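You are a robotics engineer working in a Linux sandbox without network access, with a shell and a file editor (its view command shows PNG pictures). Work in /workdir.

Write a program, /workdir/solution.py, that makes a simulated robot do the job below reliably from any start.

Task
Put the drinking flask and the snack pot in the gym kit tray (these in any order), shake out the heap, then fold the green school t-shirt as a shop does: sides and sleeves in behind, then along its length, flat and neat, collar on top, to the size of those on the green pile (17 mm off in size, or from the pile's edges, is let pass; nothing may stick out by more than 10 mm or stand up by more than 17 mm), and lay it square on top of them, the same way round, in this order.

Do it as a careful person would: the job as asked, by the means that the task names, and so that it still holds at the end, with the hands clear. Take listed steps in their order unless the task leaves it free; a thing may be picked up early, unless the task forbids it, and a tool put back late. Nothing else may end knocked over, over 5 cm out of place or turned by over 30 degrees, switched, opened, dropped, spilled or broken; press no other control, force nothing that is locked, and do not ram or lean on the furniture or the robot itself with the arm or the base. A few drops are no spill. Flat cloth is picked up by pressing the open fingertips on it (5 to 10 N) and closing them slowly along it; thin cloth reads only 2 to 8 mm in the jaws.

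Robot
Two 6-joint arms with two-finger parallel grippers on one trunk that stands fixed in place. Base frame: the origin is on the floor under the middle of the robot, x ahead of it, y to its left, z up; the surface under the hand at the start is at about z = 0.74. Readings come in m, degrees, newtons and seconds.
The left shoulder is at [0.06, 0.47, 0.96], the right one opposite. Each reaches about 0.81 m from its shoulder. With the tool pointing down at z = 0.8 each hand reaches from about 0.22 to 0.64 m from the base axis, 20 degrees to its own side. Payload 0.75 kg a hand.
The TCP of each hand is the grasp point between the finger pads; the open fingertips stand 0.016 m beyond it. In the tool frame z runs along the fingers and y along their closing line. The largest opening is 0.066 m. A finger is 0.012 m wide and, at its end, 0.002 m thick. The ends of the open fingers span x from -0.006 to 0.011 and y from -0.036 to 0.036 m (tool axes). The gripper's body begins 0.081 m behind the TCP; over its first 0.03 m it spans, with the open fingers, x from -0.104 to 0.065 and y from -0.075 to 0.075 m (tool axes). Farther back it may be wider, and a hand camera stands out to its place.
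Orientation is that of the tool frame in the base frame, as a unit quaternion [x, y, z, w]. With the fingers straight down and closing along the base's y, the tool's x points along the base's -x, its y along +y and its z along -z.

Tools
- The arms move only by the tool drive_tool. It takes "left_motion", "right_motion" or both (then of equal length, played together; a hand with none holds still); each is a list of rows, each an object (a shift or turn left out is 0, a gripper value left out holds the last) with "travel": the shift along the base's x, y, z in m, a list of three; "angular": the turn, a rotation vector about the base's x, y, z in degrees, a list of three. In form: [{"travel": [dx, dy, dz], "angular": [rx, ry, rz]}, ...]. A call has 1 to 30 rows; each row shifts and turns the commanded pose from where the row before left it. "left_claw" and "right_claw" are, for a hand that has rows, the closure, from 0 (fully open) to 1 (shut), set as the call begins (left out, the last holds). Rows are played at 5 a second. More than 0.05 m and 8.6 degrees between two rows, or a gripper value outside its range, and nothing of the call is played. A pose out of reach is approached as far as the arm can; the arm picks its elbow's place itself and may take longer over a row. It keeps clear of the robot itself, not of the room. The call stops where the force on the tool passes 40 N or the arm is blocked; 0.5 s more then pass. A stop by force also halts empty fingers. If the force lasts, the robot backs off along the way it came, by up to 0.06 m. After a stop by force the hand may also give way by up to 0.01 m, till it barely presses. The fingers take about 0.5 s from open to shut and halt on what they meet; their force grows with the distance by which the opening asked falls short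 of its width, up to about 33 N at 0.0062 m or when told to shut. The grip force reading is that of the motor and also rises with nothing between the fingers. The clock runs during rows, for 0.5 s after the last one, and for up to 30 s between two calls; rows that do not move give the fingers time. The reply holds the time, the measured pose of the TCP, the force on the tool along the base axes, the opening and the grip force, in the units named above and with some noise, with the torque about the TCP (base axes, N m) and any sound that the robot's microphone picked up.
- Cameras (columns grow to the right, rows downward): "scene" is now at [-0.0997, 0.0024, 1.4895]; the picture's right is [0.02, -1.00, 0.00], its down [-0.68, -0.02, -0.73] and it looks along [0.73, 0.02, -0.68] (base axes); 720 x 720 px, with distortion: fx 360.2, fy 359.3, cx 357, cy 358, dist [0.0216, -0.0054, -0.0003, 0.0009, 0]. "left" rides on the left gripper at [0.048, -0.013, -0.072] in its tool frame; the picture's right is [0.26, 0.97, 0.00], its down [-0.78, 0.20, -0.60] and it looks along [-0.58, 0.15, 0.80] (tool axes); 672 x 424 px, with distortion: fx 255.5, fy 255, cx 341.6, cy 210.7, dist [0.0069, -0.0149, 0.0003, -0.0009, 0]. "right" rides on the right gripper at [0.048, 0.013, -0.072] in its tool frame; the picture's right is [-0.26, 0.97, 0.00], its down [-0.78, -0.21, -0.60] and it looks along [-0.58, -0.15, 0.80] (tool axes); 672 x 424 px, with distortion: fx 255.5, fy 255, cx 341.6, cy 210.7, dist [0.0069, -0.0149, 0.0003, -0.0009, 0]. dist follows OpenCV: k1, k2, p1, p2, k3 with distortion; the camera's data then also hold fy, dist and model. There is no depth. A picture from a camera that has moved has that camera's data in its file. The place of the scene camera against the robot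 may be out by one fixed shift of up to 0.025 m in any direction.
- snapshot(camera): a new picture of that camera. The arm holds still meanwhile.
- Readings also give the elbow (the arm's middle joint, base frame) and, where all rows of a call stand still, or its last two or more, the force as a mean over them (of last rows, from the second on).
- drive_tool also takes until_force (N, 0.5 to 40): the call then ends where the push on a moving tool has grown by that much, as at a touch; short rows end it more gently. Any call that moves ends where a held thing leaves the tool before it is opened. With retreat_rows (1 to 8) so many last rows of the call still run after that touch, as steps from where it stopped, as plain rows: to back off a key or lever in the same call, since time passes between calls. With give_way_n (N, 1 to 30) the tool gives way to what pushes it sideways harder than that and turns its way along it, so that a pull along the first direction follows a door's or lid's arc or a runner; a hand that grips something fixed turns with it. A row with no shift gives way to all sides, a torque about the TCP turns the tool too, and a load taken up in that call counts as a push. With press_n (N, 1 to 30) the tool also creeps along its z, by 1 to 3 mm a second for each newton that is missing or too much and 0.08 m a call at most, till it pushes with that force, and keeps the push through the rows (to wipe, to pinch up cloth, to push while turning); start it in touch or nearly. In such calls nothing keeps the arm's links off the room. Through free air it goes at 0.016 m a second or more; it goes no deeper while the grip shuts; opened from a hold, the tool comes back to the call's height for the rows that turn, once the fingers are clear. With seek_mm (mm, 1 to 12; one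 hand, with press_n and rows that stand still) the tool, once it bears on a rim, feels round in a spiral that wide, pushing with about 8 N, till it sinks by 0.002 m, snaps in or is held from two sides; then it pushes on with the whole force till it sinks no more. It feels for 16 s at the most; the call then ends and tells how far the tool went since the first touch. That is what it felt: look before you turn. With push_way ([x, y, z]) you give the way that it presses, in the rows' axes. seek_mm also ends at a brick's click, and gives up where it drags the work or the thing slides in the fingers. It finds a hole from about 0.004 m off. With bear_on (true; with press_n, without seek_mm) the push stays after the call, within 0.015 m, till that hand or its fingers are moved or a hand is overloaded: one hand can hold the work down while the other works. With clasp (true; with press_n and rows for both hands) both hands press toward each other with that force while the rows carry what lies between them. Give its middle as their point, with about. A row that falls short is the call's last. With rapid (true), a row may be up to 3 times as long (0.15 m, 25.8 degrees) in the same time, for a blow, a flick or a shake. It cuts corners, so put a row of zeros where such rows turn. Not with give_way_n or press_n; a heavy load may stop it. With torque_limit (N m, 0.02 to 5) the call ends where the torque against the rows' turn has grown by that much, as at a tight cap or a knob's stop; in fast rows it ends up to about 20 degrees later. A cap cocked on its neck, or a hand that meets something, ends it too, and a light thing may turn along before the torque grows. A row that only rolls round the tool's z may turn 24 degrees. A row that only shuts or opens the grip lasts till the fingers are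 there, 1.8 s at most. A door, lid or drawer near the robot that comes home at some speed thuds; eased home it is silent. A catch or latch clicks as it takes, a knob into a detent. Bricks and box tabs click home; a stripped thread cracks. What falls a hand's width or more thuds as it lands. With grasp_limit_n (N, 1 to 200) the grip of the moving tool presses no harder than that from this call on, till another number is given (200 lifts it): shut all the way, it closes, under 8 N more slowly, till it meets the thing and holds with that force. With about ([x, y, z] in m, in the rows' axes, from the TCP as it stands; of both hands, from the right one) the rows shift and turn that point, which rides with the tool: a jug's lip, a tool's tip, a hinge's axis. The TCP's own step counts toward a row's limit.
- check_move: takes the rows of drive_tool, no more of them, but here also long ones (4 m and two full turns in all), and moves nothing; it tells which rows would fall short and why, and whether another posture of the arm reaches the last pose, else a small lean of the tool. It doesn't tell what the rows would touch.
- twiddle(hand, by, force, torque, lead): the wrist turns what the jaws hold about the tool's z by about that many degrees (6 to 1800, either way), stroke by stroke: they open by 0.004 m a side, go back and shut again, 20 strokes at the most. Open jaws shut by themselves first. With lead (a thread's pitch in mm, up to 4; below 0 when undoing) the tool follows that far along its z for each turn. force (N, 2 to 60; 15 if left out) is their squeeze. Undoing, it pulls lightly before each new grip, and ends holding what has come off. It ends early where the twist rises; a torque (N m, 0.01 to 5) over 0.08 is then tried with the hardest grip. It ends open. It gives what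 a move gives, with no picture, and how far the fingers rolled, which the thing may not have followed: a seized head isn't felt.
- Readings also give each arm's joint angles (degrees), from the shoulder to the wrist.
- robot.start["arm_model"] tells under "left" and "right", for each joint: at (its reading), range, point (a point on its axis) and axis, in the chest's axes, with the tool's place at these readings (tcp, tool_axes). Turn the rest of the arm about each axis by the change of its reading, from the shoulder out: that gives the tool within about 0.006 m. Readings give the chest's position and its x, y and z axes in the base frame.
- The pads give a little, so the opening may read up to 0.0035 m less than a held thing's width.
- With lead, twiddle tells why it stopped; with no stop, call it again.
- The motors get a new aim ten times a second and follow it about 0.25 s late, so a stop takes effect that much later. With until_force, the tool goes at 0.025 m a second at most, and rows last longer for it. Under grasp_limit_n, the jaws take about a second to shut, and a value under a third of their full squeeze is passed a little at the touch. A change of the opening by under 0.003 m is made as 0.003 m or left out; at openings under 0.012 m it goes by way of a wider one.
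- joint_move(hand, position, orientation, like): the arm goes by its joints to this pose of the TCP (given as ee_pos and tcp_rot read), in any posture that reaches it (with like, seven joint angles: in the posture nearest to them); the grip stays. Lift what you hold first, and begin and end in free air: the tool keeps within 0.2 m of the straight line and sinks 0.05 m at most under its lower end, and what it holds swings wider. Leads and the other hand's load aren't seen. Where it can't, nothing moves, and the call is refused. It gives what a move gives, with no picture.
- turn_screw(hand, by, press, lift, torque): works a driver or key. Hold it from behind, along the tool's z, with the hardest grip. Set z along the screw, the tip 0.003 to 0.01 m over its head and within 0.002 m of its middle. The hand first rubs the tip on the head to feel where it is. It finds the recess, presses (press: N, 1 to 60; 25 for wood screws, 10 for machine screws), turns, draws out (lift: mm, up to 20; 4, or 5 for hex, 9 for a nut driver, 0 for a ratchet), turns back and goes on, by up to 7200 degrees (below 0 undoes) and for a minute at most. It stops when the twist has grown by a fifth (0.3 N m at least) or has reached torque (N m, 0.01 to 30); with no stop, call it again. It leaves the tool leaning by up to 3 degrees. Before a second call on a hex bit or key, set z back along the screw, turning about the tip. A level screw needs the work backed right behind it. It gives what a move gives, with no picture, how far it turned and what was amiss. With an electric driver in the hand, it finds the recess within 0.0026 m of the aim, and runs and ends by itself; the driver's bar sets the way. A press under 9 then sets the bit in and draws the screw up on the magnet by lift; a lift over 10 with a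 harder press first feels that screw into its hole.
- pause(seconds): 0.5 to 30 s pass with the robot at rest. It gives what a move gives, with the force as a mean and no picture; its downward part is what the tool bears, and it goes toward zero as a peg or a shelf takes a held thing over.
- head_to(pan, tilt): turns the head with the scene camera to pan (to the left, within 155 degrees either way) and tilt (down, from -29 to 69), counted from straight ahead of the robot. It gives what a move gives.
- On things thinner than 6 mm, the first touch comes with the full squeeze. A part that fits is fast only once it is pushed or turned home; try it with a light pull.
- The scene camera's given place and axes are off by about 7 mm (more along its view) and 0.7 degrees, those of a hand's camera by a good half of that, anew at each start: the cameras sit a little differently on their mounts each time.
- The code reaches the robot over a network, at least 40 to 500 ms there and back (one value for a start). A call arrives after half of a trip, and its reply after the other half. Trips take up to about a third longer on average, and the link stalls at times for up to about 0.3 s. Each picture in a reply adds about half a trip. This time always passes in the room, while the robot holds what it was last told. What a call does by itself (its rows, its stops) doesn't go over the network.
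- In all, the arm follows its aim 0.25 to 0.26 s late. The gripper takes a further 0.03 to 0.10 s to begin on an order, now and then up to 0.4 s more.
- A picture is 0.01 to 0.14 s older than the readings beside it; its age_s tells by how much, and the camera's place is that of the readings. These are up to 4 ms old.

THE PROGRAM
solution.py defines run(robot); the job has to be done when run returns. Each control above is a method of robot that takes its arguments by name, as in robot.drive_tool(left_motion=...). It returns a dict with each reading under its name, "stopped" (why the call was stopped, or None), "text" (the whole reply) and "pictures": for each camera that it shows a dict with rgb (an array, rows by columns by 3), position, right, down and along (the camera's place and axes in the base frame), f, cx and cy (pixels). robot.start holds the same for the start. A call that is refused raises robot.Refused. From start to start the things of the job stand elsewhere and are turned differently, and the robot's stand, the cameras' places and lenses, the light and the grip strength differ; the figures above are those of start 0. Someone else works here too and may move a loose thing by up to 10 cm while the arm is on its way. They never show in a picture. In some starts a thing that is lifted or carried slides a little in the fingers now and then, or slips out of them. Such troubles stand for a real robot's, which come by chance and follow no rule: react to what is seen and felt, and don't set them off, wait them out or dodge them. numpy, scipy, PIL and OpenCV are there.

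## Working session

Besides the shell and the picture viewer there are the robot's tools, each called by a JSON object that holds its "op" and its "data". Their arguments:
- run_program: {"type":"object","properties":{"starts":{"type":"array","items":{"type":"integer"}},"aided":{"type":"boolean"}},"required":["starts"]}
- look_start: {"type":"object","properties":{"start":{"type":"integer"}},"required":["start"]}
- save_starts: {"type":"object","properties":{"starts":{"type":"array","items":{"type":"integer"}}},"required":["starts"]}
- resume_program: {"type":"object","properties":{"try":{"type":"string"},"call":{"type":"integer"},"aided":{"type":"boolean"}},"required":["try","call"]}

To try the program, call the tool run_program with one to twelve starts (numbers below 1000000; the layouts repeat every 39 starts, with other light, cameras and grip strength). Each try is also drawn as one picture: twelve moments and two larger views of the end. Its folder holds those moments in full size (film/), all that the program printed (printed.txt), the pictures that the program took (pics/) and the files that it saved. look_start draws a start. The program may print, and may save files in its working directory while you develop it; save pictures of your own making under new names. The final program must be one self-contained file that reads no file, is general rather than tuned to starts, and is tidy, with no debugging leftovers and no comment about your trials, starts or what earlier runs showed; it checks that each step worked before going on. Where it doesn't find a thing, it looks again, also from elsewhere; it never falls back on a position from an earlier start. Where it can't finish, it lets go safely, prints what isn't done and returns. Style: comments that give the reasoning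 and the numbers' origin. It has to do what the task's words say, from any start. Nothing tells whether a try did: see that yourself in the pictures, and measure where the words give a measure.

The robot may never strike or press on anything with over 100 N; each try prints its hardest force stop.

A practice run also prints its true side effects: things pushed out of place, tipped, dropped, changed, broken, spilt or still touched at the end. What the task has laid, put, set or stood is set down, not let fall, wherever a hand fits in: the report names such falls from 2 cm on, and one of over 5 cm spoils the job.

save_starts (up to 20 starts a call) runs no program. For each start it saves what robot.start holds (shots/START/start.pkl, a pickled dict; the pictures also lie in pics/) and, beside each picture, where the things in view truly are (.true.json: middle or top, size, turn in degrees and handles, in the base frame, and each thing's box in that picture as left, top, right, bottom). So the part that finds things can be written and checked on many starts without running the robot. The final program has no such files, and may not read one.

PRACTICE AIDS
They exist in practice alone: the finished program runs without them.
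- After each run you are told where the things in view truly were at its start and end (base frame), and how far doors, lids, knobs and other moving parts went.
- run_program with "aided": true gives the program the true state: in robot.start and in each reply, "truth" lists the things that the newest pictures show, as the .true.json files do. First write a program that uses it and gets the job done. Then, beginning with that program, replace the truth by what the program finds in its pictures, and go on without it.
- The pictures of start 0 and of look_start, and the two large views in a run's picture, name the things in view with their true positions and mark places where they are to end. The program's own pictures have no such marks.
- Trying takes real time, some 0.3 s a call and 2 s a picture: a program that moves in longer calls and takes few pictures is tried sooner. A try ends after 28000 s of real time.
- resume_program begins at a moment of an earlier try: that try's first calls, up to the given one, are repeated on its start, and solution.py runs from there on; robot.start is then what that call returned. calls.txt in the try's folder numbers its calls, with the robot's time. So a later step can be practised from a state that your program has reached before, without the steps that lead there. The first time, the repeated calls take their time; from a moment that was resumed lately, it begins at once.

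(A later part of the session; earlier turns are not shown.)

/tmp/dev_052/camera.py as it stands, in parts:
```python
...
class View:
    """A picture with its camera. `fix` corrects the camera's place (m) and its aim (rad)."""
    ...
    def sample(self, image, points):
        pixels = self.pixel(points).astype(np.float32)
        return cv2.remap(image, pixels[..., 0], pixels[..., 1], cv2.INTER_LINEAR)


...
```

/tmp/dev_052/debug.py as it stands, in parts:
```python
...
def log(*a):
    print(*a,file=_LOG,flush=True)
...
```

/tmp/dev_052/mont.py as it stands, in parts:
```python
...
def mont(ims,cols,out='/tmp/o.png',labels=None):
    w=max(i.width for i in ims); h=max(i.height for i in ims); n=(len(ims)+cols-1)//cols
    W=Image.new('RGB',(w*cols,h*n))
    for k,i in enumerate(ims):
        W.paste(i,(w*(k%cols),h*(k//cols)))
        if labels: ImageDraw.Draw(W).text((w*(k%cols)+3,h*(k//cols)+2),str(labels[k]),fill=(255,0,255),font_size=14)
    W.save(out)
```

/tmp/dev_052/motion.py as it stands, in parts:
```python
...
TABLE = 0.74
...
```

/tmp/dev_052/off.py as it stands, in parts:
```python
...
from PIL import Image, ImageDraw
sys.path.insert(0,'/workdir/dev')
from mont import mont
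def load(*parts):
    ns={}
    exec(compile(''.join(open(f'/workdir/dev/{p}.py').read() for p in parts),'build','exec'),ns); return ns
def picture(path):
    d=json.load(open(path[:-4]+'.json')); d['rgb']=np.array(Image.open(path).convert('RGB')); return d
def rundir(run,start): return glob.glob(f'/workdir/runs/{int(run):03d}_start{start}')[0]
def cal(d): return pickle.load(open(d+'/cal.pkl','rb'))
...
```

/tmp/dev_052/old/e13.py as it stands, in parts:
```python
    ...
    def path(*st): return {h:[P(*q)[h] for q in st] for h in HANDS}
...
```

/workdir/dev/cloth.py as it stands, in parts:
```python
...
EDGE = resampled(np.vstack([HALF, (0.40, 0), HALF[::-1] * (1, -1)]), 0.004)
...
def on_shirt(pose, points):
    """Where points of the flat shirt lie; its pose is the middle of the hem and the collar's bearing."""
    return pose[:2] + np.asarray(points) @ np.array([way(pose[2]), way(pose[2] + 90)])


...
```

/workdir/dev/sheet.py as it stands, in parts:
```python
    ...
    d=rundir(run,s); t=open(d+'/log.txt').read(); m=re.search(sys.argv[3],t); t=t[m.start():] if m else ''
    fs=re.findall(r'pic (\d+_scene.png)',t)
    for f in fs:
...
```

```bash
cd /workdir/runs; for s in 24 36 58 50 52 64; do echo "=== $s"; grep -v '^\[\|  pic\|  locate\|^   \|  sun\|  marks\|^END shirt\|^END pile\|^LAID\|^APART' 056_start$s/log.txt | cut -c1-170; done
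```

```text
=== 24
ONE [0.357 0.169]
strip [[0.437, 0.07], [0.683, 0.397]] [0.367 0.073]
ONE [0.437 0.07 ]
strip [[0.44, -0.009], [0.325, 0.087], [0.656, 0.406]] [0.437 0.42  0.044]
SAG 0.0 span 0.425
found 0.0039 [ 7.05000e-01 -4.80000e-02  1.45366e+02] [[0.263, -0.192], [0.033, 0.136]]
clear 13
NEXT left shoulder [0.313 0.059]
SAG 0.0 span 0.344
FLAT False [0.405, -0.117, 90.855] astray 0.05 crease [0.149 0.131 0.13  0.129 0.128 0.133 0.132] print 1394
  edge -0.005
  edge -0.007
SAG 0.02 span 0.379
SAG 0.0 span 0.386
FLAT True [0.341, -0.097, 90.803] astray 0.27 crease [0.074 0.073 0.077 0.078 0.079 0.082 0.081] print 0
SIDE2 [ 0.034 -0.144]
SIDE2 [ 0.31  -0.244]
STRIP [ 0.371 -0.093 92.376] 0.414 [0.197 0.222 0.2   0.18  0.184 0.181 0.177]
TROUBLE the sides are not folded in neatly
ONE [0.298 0.32 ]
strip [[0.546, 0.064], [0.439, 0.108], [0.695, 0.366]] [0.333 0.332 0.087]
ONE [0.546 0.064]
strip [[0.372, 0.165], [0.654, 0.399]] [0.328 0.044]
ONE [0.372 0.165]
strip [[0.379, 0.069], [0.44, 0.04], [0.654, 0.401]] [0.395 0.388 0.045]
SAG 0.06 span 0.386
SAG 0.055 span 0.413
SAG 0.045 span 0.436
SAG 0.025 span 0.452
found 0.0182 [  0.75    0.255 235.981] [[0.054, -0.151], [0.416, 0.099]]
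clear -34
AGAIN
ONE [0.406 0.056]
strip [[0.49, -0.053], [0.648, 0.405]] [0.46  0.041]
SAG 0.01 span 0.452
found 0.0039 [7.07000e-01 2.20000e-01 2.24861e+02] [[0.035, -0.127], [0.328, 0.181]]
clear -3
NEXT right shoulder [0.339 0.045]
SAG 0.04 span 0.341
SAG 0.01 span 0.358
FLAT False [0.444, 0.261, -95.06] astray 0.39 crease [0.116 0.11  0.117 0.121 0.125 0.133 0.137] print 1102
  edge -0.04
TROUBLE the shirt does not lie flat
=== 36
ONE [0.385 0.252]
strip [[0.342, 0.003]] [0.475]
SAG 0.016 span 0.47
found 0.0036 [ 6.99000e-01 -4.10000e-02  1.42154e+02] [[0.292, -0.212], [0.02, 0.143]]
clear 10
NEXT left shoulder [0.317 0.087]
SAG 0.0 span 0.354
FLAT True [0.437, -0.109, 96.496] astray 0.07 crease [0.167 0.164 0.159 0.154 0.145 0.142 0.137] print 0
  edge -0.003
  edge 0.005
SAG 0.01 span 0.359
FLAT False [0.393, -0.106, 91.607] astray 0.12 crease [0.136 0.132 0.129 0.123 0.12  0.118 0.117] print 1108
  edge -0.011
  edge -0.011
SAG 0.0 span 0.39
FLAT True [0.323, -0.091, 86.056] astray 0.29 crease [0.061 0.064 0.07  0.076 0.078 0.082 0.087] print 0
SIDE2 [ 0.033 -0.165]
SIDE2 [ 0.309 -0.242]
STRIP [ 0.348 -0.097 87.86 ] 0.421 [0.168 0.199 0.193 0.193 0.194 0.194 0.196]
TROUBLE the sides are not folded in neatly
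ONE [ 0.261 -0.093]
strip [[0.37, 0.074], [0.642, 0.4]] [0.4   0.031]
SAG 0.03 span 0.392
SAG 0.02 span 0.403
SAG 0.015 span 0.41
found 0.0086 [ 0.564 -0.17  87.902] [[0.417, -0.016], [0.025, -0.031]]
clear -77
AGAIN
ONE [0.34  0.131]
strip [[0.417, 0.015], [0.36, 0.057]] [0.423 0.418]
SAG 0.0 span 0.415
found 0.0089 [ 0.399 -0.076 40.049] [[0.362, 0.123], [0.109, -0.18]]
AGAIN
ONE [0.305 0.048]
strip [[0.348, 0.03], [0.452, -0.001], [0.64, 0.399]] [0.446 0.423 0.03 ]
SAG 0.031 span 0.437
SAG 0.02 span 0.447
SAG 0.0 span 0.455
found 0.0054 [0.311 0.04  4.345] [[0.303, 0.227], [0.271, -0.206]]
NEXT left hem [0.322 0.189]
SAG 0.01 span 0.425
found 0.0057 [  0.737   0.232 223.351] [[0.085, -0.119], [0.36, 0.179]]
clear -10
NEXT right shoulder [0.367 0.069]
SAG 0.035 span 0.286
SAG 0.02 span 0.301
SAG 0.015 span 0.309
FLAT True [0.477, 0.246, -102.25] astray 0.15 crease [0.144 0.156 0.157 0.156 0.152 0.149 0.145] print 0
  edge -0.009
  edge 0.014
SAG 0.015 span 0.361
FLAT False [0.456, 0.256, -102.629] astray 0.17 crease [0.141 0.138 0.134 0.126 0.121 0.117 0.114] print 1391
  edge -0.008
  edge -0.01
SAG 0.01 span 0.386
FLAT True [0.41, 0.283, -102.765] astray 0.47 crease [0.088 0.089 0.087 0.082 0.076 0.07  0.071] print 0
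  edge 0.021
TROUBLE the shirt does not lie flat
=== 58
ONE [0.383 0.25 ]
strip [[0.349, 0.01]] [0.465]
MISSED ['right']
SAG 0.0 span 0.454
found 0.0048 [ 7.07000e-01 -5.60000e-02  1.42372e+02] [[0.294, -0.209], [0.031, 0.133]]
clear 9
NEXT left shoulder [0.322 0.07 ]
SAG 0.0 span 0.343
FLAT True [0.424, -0.122, 94.585] astray 0.02 crease [0.162 0.153 0.148 0.148 0.14  0.141 0.138] print 0
  edge -0.005
  edge 0.007
SAG 0.0 span 0.366
FLAT False [0.406, -0.096, 94.365] astray 0.11 crease [0.142 0.137 0.129 0.125 0.123 0.119 0.116] print 1312
  edge -0.002
  edge -0.014
SAG 0.0 span 0.386
FLAT True [0.303, -0.095, 84.084] astray 0.38 crease [0.046 0.05  0.058 0.063 0.065 0.071 0.076] print 0
  edge 0.021
  edge 0.007
MISSED ['right']
SAG 0.011 span 0.333
FLAT False [0.375, -0.115, 89.008] astray 0.13 crease [0.108 0.105 0.092 0.097 0.104 0.111 0.116] print 1208
  edge -0.009
  edge -0.009
SAG 0.0 span 0.387
FLAT True [0.296, -0.093, 83.899] astray 0.37 crease [0.045 0.051 0.057 0.059 0.065 0.068 0.076] print 0
TROUBLE the first side does not fold
ONE [ 0.265 -0.105]
strip [[0.341, 0.064], [0.655, 0.406]] [0.43  0.041]
MISSED ['right']
SAG 0.0 span 0.42
found 0.0031 [  0.464   0.234 -58.845] [[0.051, 0.125], [0.393, -0.083]]
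clear -36
AGAIN
ONE [0.34  0.154]
strip [[0.384, 0.059], [0.444, 0.035], [0.655, 0.406]] [0.407 0.398 0.042]
SAG 0.0 span 0.401
found 0.0076 [  0.487   0.205 -60.7  ] [[0.027, 0.115], [0.362, -0.074]]
clear -34
AGAIN
ONE [0.356 0.125]
strip [[0.385, 0.012], [0.656, 0.403]] [0.442 0.042]
SAG 0.015 span 0.435
found 0.0091 [  0.48    0.244 -62.455] [[0.028, 0.114], [0.4, -0.078]]
clear -38
AGAIN
ONE [0.349 0.172]
strip [[0.422, 0.02], [0.646, 0.403]] [0.415 0.038]
SAG 0.0 span 0.407
found 0.005 [  0.435   0.24  -60.424] [[0.078, 0.143], [0.416, -0.048]]
clear -47
AGAIN
ONE [0.309 0.192]
strip [[0.373, 0.026], [0.405, 0.266], [0.654, 0.407]] [0.435 0.24  0.047]
MISSED ['right']
SAG 0.025 span 0.423
SAG 0.02 span 0.431
SAG 0.02 span 0.439
SAG 0.061 span 0.446
found 0.0126 [  0.481   0.254 -54.597] [[0.032, 0.121], [0.393, -0.135]]
clear -24
AGAIN
ONE [0.364 0.165]
strip [[0.378, 0.054], [0.654, 0.403]] [0.41  0.045]
SAG 0.0 span 0.403
found 0.0102 [  0.467   0.223 -50.545] [[0.069, 0.109], [0.364, -0.128]]
clear -23
AGAIN
ONE [ 0.346 -0.019]
strip [[0.396, -0.02], [0.652, 0.402]] [0.465 0.041]
SAG 0.0 span 0.455
found 0.0009 [ 0.28   0.075 -1.375] [[0.31, 0.223], [0.322, -0.215]]
NEXT left hem [0.291 0.238]
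TROUBLE the shirt does not fall open
=== 50
ONE [0.356 0.17 ]
strip [[0.486, 0.059], [0.672, 0.401]] [0.359 0.06 ]
ONE [0.486 0.059]
strip [[0.338, 0.089], [0.646, 0.401]] [0.409 0.035]
SAG 0.03 span 0.397
SAG 0.02 span 0.408
SAG 0.015 span 0.415
TROUBLE a move was stopped: stopped in row 8 (right hand): the force on the tool passed its limit at 40 N (the readings are from after the stop); the commanded pose is no
ONE [ 0.391 -0.11 ]
strip [[0.369, -0.01]] [0.47]
SAG 0.0 span 0.462
found 0.0147 [ 0.485 -0.051 44.618] [[0.323, 0.171], [0.018, -0.146]]
clear -3
AGAIN
ONE [0.386 0.066]
strip [[0.422, -0.016]] [0.45]
SAG 0.0 span 0.441
found 0.0012 [ 0.276  0.074 -0.574] [[0.318, 0.205], [0.325, -0.215]]
NEXT left hem [0.283 0.238]
SAG 0.0 span 0.487
found 0.0023 [  0.71    0.236 221.73 ] [[0.028, -0.139], [0.337, 0.209]]
clear 1
NEXT right shoulder [0.336 0.083]
SAG 0.01 span 0.342
FLAT True [0.489, 0.235, -104.148] astray 0.03 crease [0.15  0.131 0.133 0.136 0.139 0.146 0.148] print 0
  edge -0.009
  edge 0.006
SAG 0.015 span 0.365
FLAT False [0.455, 0.265, -100.538] astray 0.26 crease [0.127 0.126 0.121 0.118 0.116 0.118 0.123] print 1434
  edge -0.002
  edge -0.014
SAG 0.0 span 0.381
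FLAT True [0.41, 0.278, -98.135] astray 0.07 crease [0.084 0.088 0.086 0.087 0.087 0.092 0.096] print 0
SIDE2 [-0.006  0.141]
SIDE2 [0.309 0.239]
STRIP [   0.427    0.288 -100.089] 0.433 [0.161 0.165 0.167 0.173 0.174 0.181 0.188]
STRIP [6.58000e-01 2.70000e-02 1.82168e+02] 0.425 [0.162 0.164 0.166 0.172 0.173 0.177 0.176]
HEM [0.613 0.022 2.168] half 0.075
PACKET [4.520e-01 1.000e-03 6.608e+00] 0.218 [0.176 0.177 0.179 0.184 0.189 0.196 0.202] sun [-0.108  0.001] 1267 bulge 0.0027
SLID [ 0.371 -0.214 -1.257] to -0.212 home [ 0.373 -0.301 -4.026]
PACKET [4.510e-01 1.000e-03 6.511e+00] 0.219 [0.176 0.177 0.178 0.183 0.189 0.196 0.202] sun [-0.108  0.001] 1264 bulge 0.0027
END below [ 0.361 -0.214 -0.362] goal [ 0.361 -0.215 -0.362] end [ 0.293 -0.215 -0.714] half 0.072 skew 1.1
STEER -0.0165 0.0024 -1.8 held [0.067 0.001]
STEER -0.0014 -0.0017 -0.1 held [0.067 0.002]
CHECK print 1350 [ 0.003 -0.002] 3.1 beyond [-0.017 -0.017 -0.011  0.01 ]
SLID [ 0.367 -0.309 -6.976] to -0.301 home [ 0.373 -0.301 -4.026]
=== 52
ONE [0.406 0.252]
strip [[0.344, 0.064], [0.485, 0.035], [0.491, 0.178]] [0.424 0.379 0.246]
SAG 0.072 span 0.415
SAG 0.025 span 0.449
SAG 0.021 span 0.458
SAG 0.016 span 0.465
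found 0.0027 [0.32  0.08  0.433] [[0.281, 0.218], [0.277, -0.223]]
NEXT left hem [0.327 0.233]
SAG 0.035 span 0.454
SAG 0.025 span 0.465
SAG 0.02 span 0.473
SAG 0.015 span 0.48
found 0.0043 [  0.7     0.24  227.484] [[0.015, -0.124], [0.35, 0.183]]
clear -6
NEXT right shoulder [0.34 0.05]
SAG 0.02 span 0.362
SAG 0.02 span 0.37
SAG 0.015 span 0.377
FLAT False [0.48, 0.258, -102.861] astray 0.13 crease [0.156 0.153 0.146 0.137 0.135 0.136 0.134] print 1322
  edge 0.0
  edge -0.006
SAG 0.015 span 0.374
FLAT True [0.372, 0.271, -96.632] astray 0.39 crease [0.051 0.052 0.055 0.06  0.06  0.063 0.064] print 0
  edge 0.033
TROUBLE the shirt does not lie flat
ONE [0.331 0.281]
strip [[0.433, 0.047]] [0.39]
SAG 0.02 span 0.379
SAG 0.01 span 0.386
found 0.0056 [  0.5     0.209 -60.248] [[0.035, 0.093], [0.353, -0.088]]
clear -32
AGAIN
ONE [0.356 0.116]
strip [[0.394, 0.013], [0.402, 0.257]] [0.438 0.252]
SAG 0.01 span 0.43
found 0.0061 [  0.471   0.209 -52.7  ] [[0.03, 0.135], [0.354, -0.113]]
clear -21
AGAIN
ONE [0.357 0.115]
strip [[0.468, -0.013], [0.398, 0.025], [0.646, 0.398]] [0.431 0.426 0.032]
SAG 0.02 span 0.422
SAG 0.02 span 0.429
SAG 0.015 span 0.437
found 0.0064 [ 0.411 -0.046 28.791] [[0.318, 0.19], [0.116, -0.173]]
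AGAIN
ONE [0.345 0.091]
strip [[0.407, 0.013]] [0.433]
SAG 0.02 span 0.426
SAG 0.015 span 0.433
found 0.0026 [0.293 0.051 2.734] [[0.315, 0.203], [0.294, -0.208]]
NEXT left hem [0.298 0.203]
SAG 0.02 span 0.449
SAG 0.01 span 0.456
found 0.0033 [7.26000e-01 2.10000e-01 2.19639e+02] [[0.045, -0.143], [0.323, 0.188]]
clear 0
NEXT right shoulder [0.346 0.07 ]
SAG 0.015 span 0.329
FLAT True [0.485, 0.241, -105.451] astray 0.05 crease [0.15  0.152 0.151 0.148 0.142 0.139 0.133] print 0
  edge -0.004
  edge 0.009
SAG 0.015 span 0.358
FLAT False [0.436, 0.265, -99.322] astray 0.1 crease [0.114 0.114 0.11  0.111 0.11  0.107 0.112] print 1095
  edge -0.012
  edge -0.008
SAG 0.0 span 0.388
FLAT True [0.397, 0.284, -99.849] astray 0.05 crease [0.073 0.075 0.075 0.074 0.071 0.072 0.073] print 0
SIDE2 [-0.009  0.146]
SIDE2 [0.302 0.244]
STRIP [  0.415   0.295 -98.439] 0.426 [0.163 0.17  0.174 0.18  0.18  0.182 0.193]
STRIP [6.57000e-01 4.30000e-02 1.84965e+02] 0.425 [0.163 0.174 0.172 0.18  0.18  0.183 0.186]
HEM [0.608 0.045 4.965] half 0.078
HEM [0.582 0.044 4.965] half 0.078
PACKET [0.435 0.045 0.487] 0.213 [0.188 0.192 0.194 0.194 0.196 0.198 0.196] sun [-0.114  0.015] 1126 bulge 0.0015
SLID [ 0.371 -0.21   0.989] to -0.212 home [ 0.367 -0.306  2.129]
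PACKET [0.435 0.046 0.102] 0.213 [0.186 0.192 0.194 0.194 0.198 0.198 0.196] sun [-0.114  0.015] 1121 bulge 0.0017
END below [ 0.357 -0.207  1.31 ] goal [ 0.357 -0.195  1.31 ] end [ 0.289 -0.212 -0.012] half 0.074 skew 0.2
STEER -0.0038 -0.0003 0.9 held [0.052 0.019]
CHECK print 1294 [0.008 0.002] -5.4 beyond [-0.009 -0.009 -0.009  0.002]
SLID [ 0.369 -0.308 -1.846] to -0.306 home [ 0.367 -0.306  2.129]
=== 64
ONE [0.388 0.256]
strip [[0.335, 0.025], [0.642, 0.404]] [0.459 0.033]
SAG 0.01 span 0.453
found 0.0028 [ 7.07000e-01 -4.40000e-02  1.44075e+02] [[0.284, -0.204], [0.031, 0.144]]
clear 11
NEXT left shoulder [0.318 0.071]
SAG 0.01 span 0.345
FLAT True [0.432, -0.128, 94.444] astray 0.03 crease [0.16  0.159 0.157 0.153 0.145 0.144 0.14 ] print 51
  edge -0.005
  edge 0.005
SAG 0.0 span 0.364
FLAT False [0.4, -0.094, 92.966] astray 0.24 crease [0.132 0.129 0.125 0.12  0.117 0.118 0.114] print 1563
  edge -0.015
  edge -0.008
SAG 0.0 span 0.389
FLAT True [0.345, -0.108, 89.418] astray 0.05 crease [0.082 0.084 0.083 0.082 0.08  0.083 0.083] print 569
SIDE2 [-0.004 -0.146]
SIDE2 [ 0.314 -0.243]
STRIP [ 0.358 -0.115 87.965] 0.429 [0.162 0.175 0.177 0.171 0.169 0.172 0.186]
STRIP [6.47000e-01 2.20000e-02 1.76959e+02] 0.42 [0.159 0.17  0.17  0.171 0.171 0.171 0.173]
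HEM [ 0.604  0.018 -3.041] half 0.072
PACKET [ 0.45   0.031 -5.898] 0.227 [0.177 0.176 0.176 0.18  0.177 0.188 0.191] sun [-0.109 -0.012] 1864 bulge 0.0031
SLID [ 0.379 -0.255 -3.276] to -0.212 home [ 0.372 -0.305  0.979]
SLID [ 0.378 -0.198 -1.084] to -0.212 home [ 0.372 -0.305  0.979]
PACKET [ 0.45   0.031 -5.843] 0.228 [0.177 0.176 0.178 0.181 0.176 0.188 0.191] sun [-0.109 -0.012] 0 bulge 0.0031
END below [ 0.368 -0.197  1.207] goal [ 0.368 -0.212  1.207] end [ 0.3   -0.202  0.719] half 0.069 skew 1.0
STEER -0.0269 -0.0022 -2.1 held [ 0.071 -0.008]
STEER 0.0016 -0.0007 -1.0 held [ 0.071 -0.008]
CHECK print 2064 [-0.     0.005] -83.7 beyond [-0.015 -0.011 -0.01  -0.   ]
TROUBLE the shirt does not lie square on the pile
```

```bash
cd /workdir/runs; for s in 30 32 34 47 49 54; do echo "=== $s"; grep -v '^\[\|  pic\|  locate\|^   \|  sun\|  marks\|^END shirt\|^END pile\|^LAID\|^SAG\|^ONE\|^strip\|^found\|^clear\|  edge' 056_start$s/log.txt | cut -c1-170; done; cd /tmp/t; python3 edges.py 056
```

```text
=== 30
APART pot [ 0.0043 -0.0035]
APART flask [-0.0065 -0.0006]
NEXT left shoulder [0.314 0.086]
FLAT False [0.414, -0.104, 92.775] astray 0.04 crease [0.15  0.139 0.139 0.137 0.135 0.137 0.134] print 1426
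FLAT True [0.342, -0.099, 89.136] astray 0.04 crease [0.077 0.076 0.078 0.078 0.08  0.081 0.082] print 0
SIDE2 [ 0.002 -0.151]
SIDE2 [ 0.314 -0.241]
STRIP [ 0.356 -0.109 88.72 ] 0.423 [0.168 0.174 0.179 0.18  0.186 0.19  0.19 ]
STRIP [6.46000e-01 1.50000e-02 1.73838e+02] 0.409 [0.171 0.173 0.174 0.18  0.184 0.19  0.189]
HEM [ 0.601  0.02  -6.162] half 0.08
PACKET [ 0.452  0.035 -5.541] 0.216 [0.189 0.188 0.19  0.193 0.195 0.195 0.197] sun [-0.107 -0.013] 1375 bulge 0.0016
SLID [ 0.362 -0.212  3.75 ] to -0.212 home [ 0.367 -0.289 -0.973]
PACKET [ 0.453  0.035 -5.518] 0.215 [0.189 0.188 0.19  0.192 0.194 0.195 0.199] sun [-0.107 -0.012] 1386 bulge 0.002
END below [ 0.349 -0.209  4.395] goal [ 0.35  -0.224  4.395] end [ 0.281 -0.219  3.02 ] half 0.076 skew 0.1
STEER -0.0162 -0.0002 2.3 held [ 0.061 -0.004]
STEER -0.0003 -0.0007 0.4 held [ 0.061 -0.003]
CHECK print 1355 [0.003 0.007] -3.2 beyond [-0.016 -0.01  -0.016  0.003]
SLID [ 0.361 -0.296 -2.288] to -0.289 home [ 0.367 -0.289 -0.973]
=== 32
APART pot [0.0108 0.0028]
APART flask [-0.0064  0.0056]
NEXT left hem [0.305 0.205]
AGAIN
NEXT left hem [0.31  0.214]
AGAIN
NEXT left hem [0.296 0.226]
NEXT right shoulder [0.34  0.059]
MISSED ['right']
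FLAT False [0.479, 0.257, -104.321] astray 0.05 crease [0.154 0.15  0.145 0.143 0.137 0.134 0.131] print 1268
FLAT True [0.41, 0.284, -98.041] astray 0.21 crease [0.084 0.086 0.085 0.085 0.086 0.09  0.095] print 0
SIDE2 [-0.01   0.149]
SIDE2 [0.314 0.246]
STRIP [  0.421   0.303 -97.887] 0.433 [0.176 0.182 0.182 0.185 0.185 0.19  0.191]
STRIP [6.59000e-01 5.40000e-02 1.86172e+02] 0.43 [0.172 0.176 0.18  0.183 0.184 0.189 0.189]
HEM [0.614 0.05  6.172] half 0.079
HEM [0.591 0.048 6.172] half 0.079
PACKET [0.439 0.028 7.697] 0.226 [0.196 0.197 0.197 0.198 0.199 0.203 0.204] sun [-0.104  0.006] 1409 bulge 0.0018
SLID [ 0.371 -0.216 -2.301] to -0.212 home [ 0.369 -0.308 -1.488]
PACKET [0.438 0.028 7.355] 0.227 [0.196 0.196 0.198 0.197 0.2   0.204 0.205] sun [-0.104  0.006] 1404 bulge 0.0014
END below [ 0.361 -0.213 -1.545] goal [ 0.361 -0.21  -1.545] end [ 0.293 -0.212 -3.673] half 0.078 skew -0.6
STEER -0.037 -0.0006 1.5 held [0.077 0.012]
STEER 0.0028 0.0011 -0.6 held [0.076 0.011]
CHECK print 1390 [0.001 0.001] 1.1 beyond [-0.022 -0.011 -0.012  0.004]
SLID [ 0.37  -0.309 -3.573] to -0.308 home [ 0.369 -0.308 -1.488]
=== 34
APART pot [-0.0027 -0.0104]
APART flask [-0.0139  0.0018]
AGAIN
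NEXT left shoulder [0.304 0.049]
FLAT True [0.355, -0.118, 82.774] astray 0.13 crease [0.097 0.094 0.1   0.107 0.118 0.131 0.133] print 41
FLAT False [0.429, -0.114, 94.134] astray 0.22 crease [0.163 0.153 0.143 0.132 0.125 0.125 0.128] print 1303
FLAT True [0.343, -0.104, 90.038] astray 0.01 crease [0.08  0.078 0.078 0.078 0.08  0.08  0.08 ] print 145
SIDE2 [-0.003 -0.146]
SIDE2 [ 0.313 -0.244]
STRIP [ 0.357 -0.109 88.898] 0.422 [0.174 0.176 0.172 0.17  0.176 0.18  0.178]
STRIP [6.58000e-01 1.70000e-02 1.73799e+02] 0.416 [0.169 0.174 0.17  0.165 0.169 0.174 0.176]
MISSED ['right']
HEM [ 0.598  0.016 -6.201] half 0.073
PACKET [ 0.454  0.031 -5.485] 0.211 [0.184 0.184 0.182 0.18  0.181 0.186 0.186] sun [-0.098 -0.008] 1143 bulge 0.001
SLID [ 0.369 -0.285  1.26 ] to -0.212 home [ 0.365 -0.304  2.173]
SLID [ 0.372 -0.248 -0.131] to -0.212 home [ 0.365 -0.304  2.173]
SLID [ 0.374 -0.218  2.26 ] to -0.212 home [ 0.365 -0.304  2.173]
PACKET [ 0.454  0.031 -5.356] 0.211 [0.186 0.184 0.182 0.18  0.181 0.186 0.187] sun [-0.098 -0.008] 1143 bulge 0.0017
END below [ 0.361 -0.216  1.925] goal [ 0.362 -0.228  1.925] end [ 0.293 -0.224 -0.99 ] half 0.077 skew -1.4
STEER -0.0207 0.0047 2.6 held [ 0.063 -0.002]
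STEER 0.0007 0.001 1.3 held [ 0.061 -0.002]
CHECK print 1249 [0.003 0.001] -3.2 beyond [-0.023 -0.018 -0.012 -0.003]
SLID [ 0.375 -0.306 -1.547] to -0.304 home [ 0.365 -0.304  2.173]
=== 47
APART pot [0.0094 0.0024]
APART flask [-0.0063  0.0043]
NEXT left hem [0.286 0.247]
NEXT right shoulder [0.322 0.087]
FLAT True [0.483, 0.243, -104.42] astray 0.0 crease [0.152 0.145 0.144 0.139 0.137 0.142 0.145] print 0
FLAT False [0.444, 0.256, -100.641] astray 0.22 crease [0.116 0.116 0.113 0.113 0.116 0.117 0.119] print 1235
FLAT True [0.393, 0.285, -97.261] astray 0.11 crease [0.071 0.071 0.073 0.073 0.075 0.08  0.085] print 0
SIDE2 [-0.012  0.137]
SIDE2 [0.312 0.244]
STRIP [  0.422   0.29  -96.87 ] 0.432 [0.186 0.184 0.185 0.183 0.18  0.184 0.187]
STRIP [6.48000e-01 4.00000e-02 1.84523e+02] 0.42 [0.181 0.185 0.186 0.185 0.181 0.182 0.175]
HEM [0.608 0.036 4.523] half 0.075
HEM [0.585 0.034 4.523] half 0.075
PACKET [0.423 0.02  3.888] 0.229 [0.191 0.189 0.183 0.187 0.193 0.202 0.202] sun [-0.107  0.011] 1381 bulge 0.0048
SLID [ 0.381 -0.221 -1.651] to -0.212 home [ 0.371 -0.309  4.354]
PACKET [0.423 0.02  3.733] 0.23 [0.192 0.189 0.183 0.186 0.193 0.202 0.202] sun [-0.107  0.011] 1382 bulge 0.0047
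END below [ 0.371 -0.219 -1.97 ] goal [ 0.371 -0.21  -1.97 ] end [ 0.302 -0.222 -2.291] half 0.078 skew 1.2
STEER -0.0283 -0.0052 -0.1 held [0.078 0.022]
STEER -0.0005 -0.0022 -0.9 held [0.078 0.022]
CHECK print 1312 [0.    0.005] 2.9 beyond [-0.022 -0.014 -0.011  0.002]
SLID [ 0.385 -0.316  1.615] to -0.309 home [ 0.371 -0.309  4.354]
=== 49
APART pot [0.0047 0.0026]
APART flask [-0.0104  0.0081]
NEXT left shoulder [0.316 0.082]
FLAT False [0.41, -0.11, 90.178] astray 0.05 crease [0.143 0.143 0.147 0.146 0.144 0.146 0.142] print 1572
FLAT True [0.329, -0.103, 86.828] astray 0.12 crease [0.075 0.078 0.076 0.076 0.079 0.082 0.085] print 0
SIDE2 [-0.007 -0.151]
SIDE2 [ 0.314 -0.243]
STRIP [ 0.351 -0.118 87.497] 0.43 [0.168 0.176 0.178 0.179 0.181 0.184 0.179]
STRIP [6.54000e-01 3.00000e-02 1.78175e+02] 0.428 [0.169 0.176 0.179 0.18  0.178 0.178 0.181]
HEM [ 0.616  0.027 -1.825] half 0.075
PACKET [ 0.465  0.025 -1.449] 0.219 [0.183 0.181 0.183 0.185 0.186 0.19  0.193] sun [-0.11  -0.004] 1301 bulge 0.0031
SLID [ 0.392 -0.242 -6.416] to -0.212 home [ 0.377 -0.323  0.909]
SLID [ 0.386 -0.206 -0.447] to -0.212 home [ 0.377 -0.323  0.909]
PACKET [ 0.463  0.025 -1.587] 0.221 [0.183 0.183 0.183 0.185 0.186 0.19  0.193] sun [-0.11  -0.004] 1305 bulge 0.0031
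END below [ 0.376 -0.204  2.055] goal [ 0.376 -0.211  2.055] end [ 0.308 -0.211  2.821] half 0.074 skew 2.3
STEER -0.0182 -0.0023 -2.0 held [ 0.064 -0.004]
STEER 0.0014 0.0003 -0.4 held [ 0.063 -0.004]
CHECK print 1346 [ 0.001 -0.   ] 6.4 beyond [-0.012 -0.016 -0.006  0.004]
SLID [ 0.386 -0.335 -6.921] to -0.323 home [ 0.377 -0.323  0.909]
=== 54
APART pot [ 0.001  -0.0055]
APART flask [-0.01    0.0036]
NEXT left hem [0.302 0.197]
NEXT right shoulder [0.318 0.055]
FLAT False [0.481, 0.251, -102.784] astray 0.01 crease [0.153 0.152 0.148 0.147 0.144 0.145 0.144] print 1191
FLAT True [0.4, 0.275, -98.059] astray 0.16 crease [0.08  0.081 0.082 0.084 0.084 0.086 0.091] print 0
SIDE2 [-0.009  0.15 ]
SIDE2 [0.312 0.245]
STRIP [  0.401   0.291 -97.017] 0.431 [0.168 0.176 0.176 0.173 0.174 0.178 0.175]
STRIP [6.48000e-01 3.90000e-02 1.84585e+02] 0.422 [0.163 0.171 0.174 0.175 0.174 0.177 0.178]
HEM [0.614 0.047 4.585] half 0.074
HEM [0.592 0.046 4.585] half 0.074
PACKET [0.434 0.048 1.153] 0.212 [0.18  0.182 0.184 0.184 0.184 0.182 0.19 ] sun [-0.098  0.007] 1163 bulge 0.0013
SLID [ 0.361 -0.234  6.213] to -0.212 home [ 0.366 -0.3    2.534]
SLID [ 0.366 -0.212  4.962] to -0.212 home [ 0.366 -0.3    2.534]
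PACKET [0.434 0.048 1.154] 0.213 [0.18  0.182 0.184 0.184 0.184 0.182 0.19 ] sun [-0.098  0.007] 1180 bulge 0.0013
END below [ 0.357 -0.209  4.004] goal [ 0.357 -0.205  4.004] end [ 0.289 -0.215  2.4  ] half 0.07 skew -0.1
STEER -0.0225 0.0118 -2.9 held [ 0.07  -0.004]
STEER 0.004 -0.0016 -2.2 held [ 0.069 -0.005]
STEER 0.0053 -0.0019 -2.3 held [ 0.068 -0.005]
STEER 0.004 -0.0027 -1.4 held [ 0.068 -0.004]
CHECK print 1214 [-0.009 -0.014] -10.9 beyond [-0.03  -0.017 -0.016  0.008]
SLID [ 0.37  -0.31   1.004] to -0.3 home [ 0.366 -0.3    2.534]
30   near -18  -6 neck+16   5 left  -4  -2 right -10   9 sh  87  93 L 228 W 196 top 29 own  39 | near  -3   3 neck+16  -7 left  -4   4 right  -9   3
32   near   2  -4 neck+16   4 left  -9   3 right  -1   4 sh  92  92 L 235 W 196 top 28 own  39 | near  19   9 neck+16 -11 left  -4  12 right  -6  -5
34   near -16 -12 neck+16   0 left -10  -6 right   1  12 sh  84  84 L 217 W 195 top 33 own  53 | near  -4  -4 neck+16 -10 left  -6   1 right  -3   5
47   near   6 -10 neck+16   3 left -11   5 right   5   4 sh  86  81 L 239 W 199 top 33 own  74 | near  17  -8 neck+16  -4 left -16  11 right   8  -2
49   near -17 -32 neck+16   6 left -16   3 right  -3 -16 sh  88 108 L 218 W 189 top 35 own  67 | near   1 -11 neck+16 -13 left -14   1 right  -4 -14
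50   near  -8 -16 neck+16   6 left -22  -5 right  -5   8 sh  97  94 L 228 W 192 top 30 own  42 | near   6  -5 neck+16  -6 left -12   8 right -14  -5
52   near -27 -26 neck+16   6 left  -5   6 right  -5  -6 sh  93 107 L 209 W 190 top 35 own  47 | near -19 -21 neck+16  -1 left  -0  14 right -10 -14
54   near -11   8 neck+16 -18 left -10 -25 right  -8  16 sh  81  65 L 218 W 196 top 33 own  48 | near   1  16 neck+16 -28 left -10 -21 right  -8  14
64   near  -8  -9 neck+16   8 left -14  12 right  -6  -4 sh  78 105 L 230 W 198 top 33 own  50 | near   8   8 neck+16  -8 left -12  14 right  -8  -6
```

```bash
cd /tmp/t; cat edges.py; cat > flats.py <<'E'
import numpy; numpy.set_printoptions(suppress=True,linewidth=200)
import sys,re,glob,os; sys.path.insert(0,'/workdir/dev')
from off import *
ns=load('motion','camera','things','bench','stow','cloth'); ns['log']=lambda *a:0
globals().update({k:ns[k] for k in ns if not k.startswith('__')})
ims=[];Ls=[]
pat=sys.argv[3] if len(sys.argv)>3 else 'FLAT|STRIP'
for s in sys.argv[2].split(','):
    d=rundir(sys.argv[1],s); c=cal(d); last=None
    for line in open(d+'/log.txt'):
        m=re.match(r'  pic (\d+_scene.png)',line)
        if m: last=m.group(1)
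        if re.match(pat,line):
            v=View(picture(f'{d}/pics/{last}'),c[0])
            g=np.stack(np.meshgrid(np.arange(0.76,0.2,-0.002),np.arange(0.46,-0.22,-0.002),indexing='ij'),-1)
            im=v.sample(v.rgb,np.dstack([g,np.full(g.shape[:2],TABLE+0.005)])).copy()
            m=re.match(r'FLAT \w+ \[([^\]]*)\]',line) or re.match(r'found [\d.]+ \[([^\]]*)\]',line)
            if m:
                pose=np.array([float(x) for x in m.group(1).replace(',',' ').split()]); p=on_shirt(pose,EDGE[::2])
                for x,y in p: cv2.circle(im,(int((0.46-y)/0.002),int((0.76-x)/0.002)),0,(255,0,0),-1)
            ims.append(Image.fromarray(im)); Ls.append(s+' '+last[:3]+' '+line[:10]+(' '+line.split('astray')[1][:5] if 'astray' in line else ''))
mont(ims,int(sys.argv[4]) if len(sys.argv)>4 else 5,'/tmp/p.png',Ls)
E
python3 flats.py 056 24,36,58,52
```

```text
"""edges.py RUN [starts]: true errors of the laid shirt in the frames of both pile shirts (mm, + = beyond the pile's edge)"""
import sys,glob,pickle,numpy as np,math
np.set_printoptions(suppress=True,linewidth=170)
for d in sorted(glob.glob('/workdir/runs/%03d_start*'%int(sys.argv[1]))):
    try: T=pickle.load(open(d+'/pics.pkl','rb'))[-1]['truth']
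    except Exception: continue
    s=[t for t in T if t['name']=='green school t-shirt']; P=sorted([t for t in T if t['name']=='folded green t-shirt'],key=lambda t:-t['centre'][2])
    if not s or s[0]['centre'][2]<0.785 or not P: continue
    s=s[0]; o=d.split('start')[1].ljust(4)
    for p in P:
        a=math.radians(p['yaw']+90); R=np.array([[math.cos(a),-math.sin(a)],[math.sin(a),math.cos(a)]]); f=lambda q:(np.array(q)[...,:2]-p['centre'][:2])@R*1000
        c=f(s['corners']); n=f(s['neck']); near=c[c[:,0]<0]; far=c[c[:,0]>0]; near=near[np.argsort(-near[:,1])]; far=far[np.argsort(-far[:,1])]
        o+=' near %3.0f %3.0f neck+16 %3.0f left %3.0f %3.0f right %3.0f %3.0f'%(*(-near[:,0]-114.5),n[0]+16-114.5,near[0,1]-94.5,far[0,1]-94.5,-near[1,1]-94.5,-far[1,1]-94.5)
        if p is P[0]: o+=' sh %3.0f %3.0f L %3.0f W %3.0f top %2.0f own %3.0f |'%(*far[:,0],n[0]+16-near[:,0].min(),np.ptp(c[:,1]),(s['top_z']-0.788)*1000,np.abs(f(s['own_corners'])[:,1]).max())
    print(o)
```

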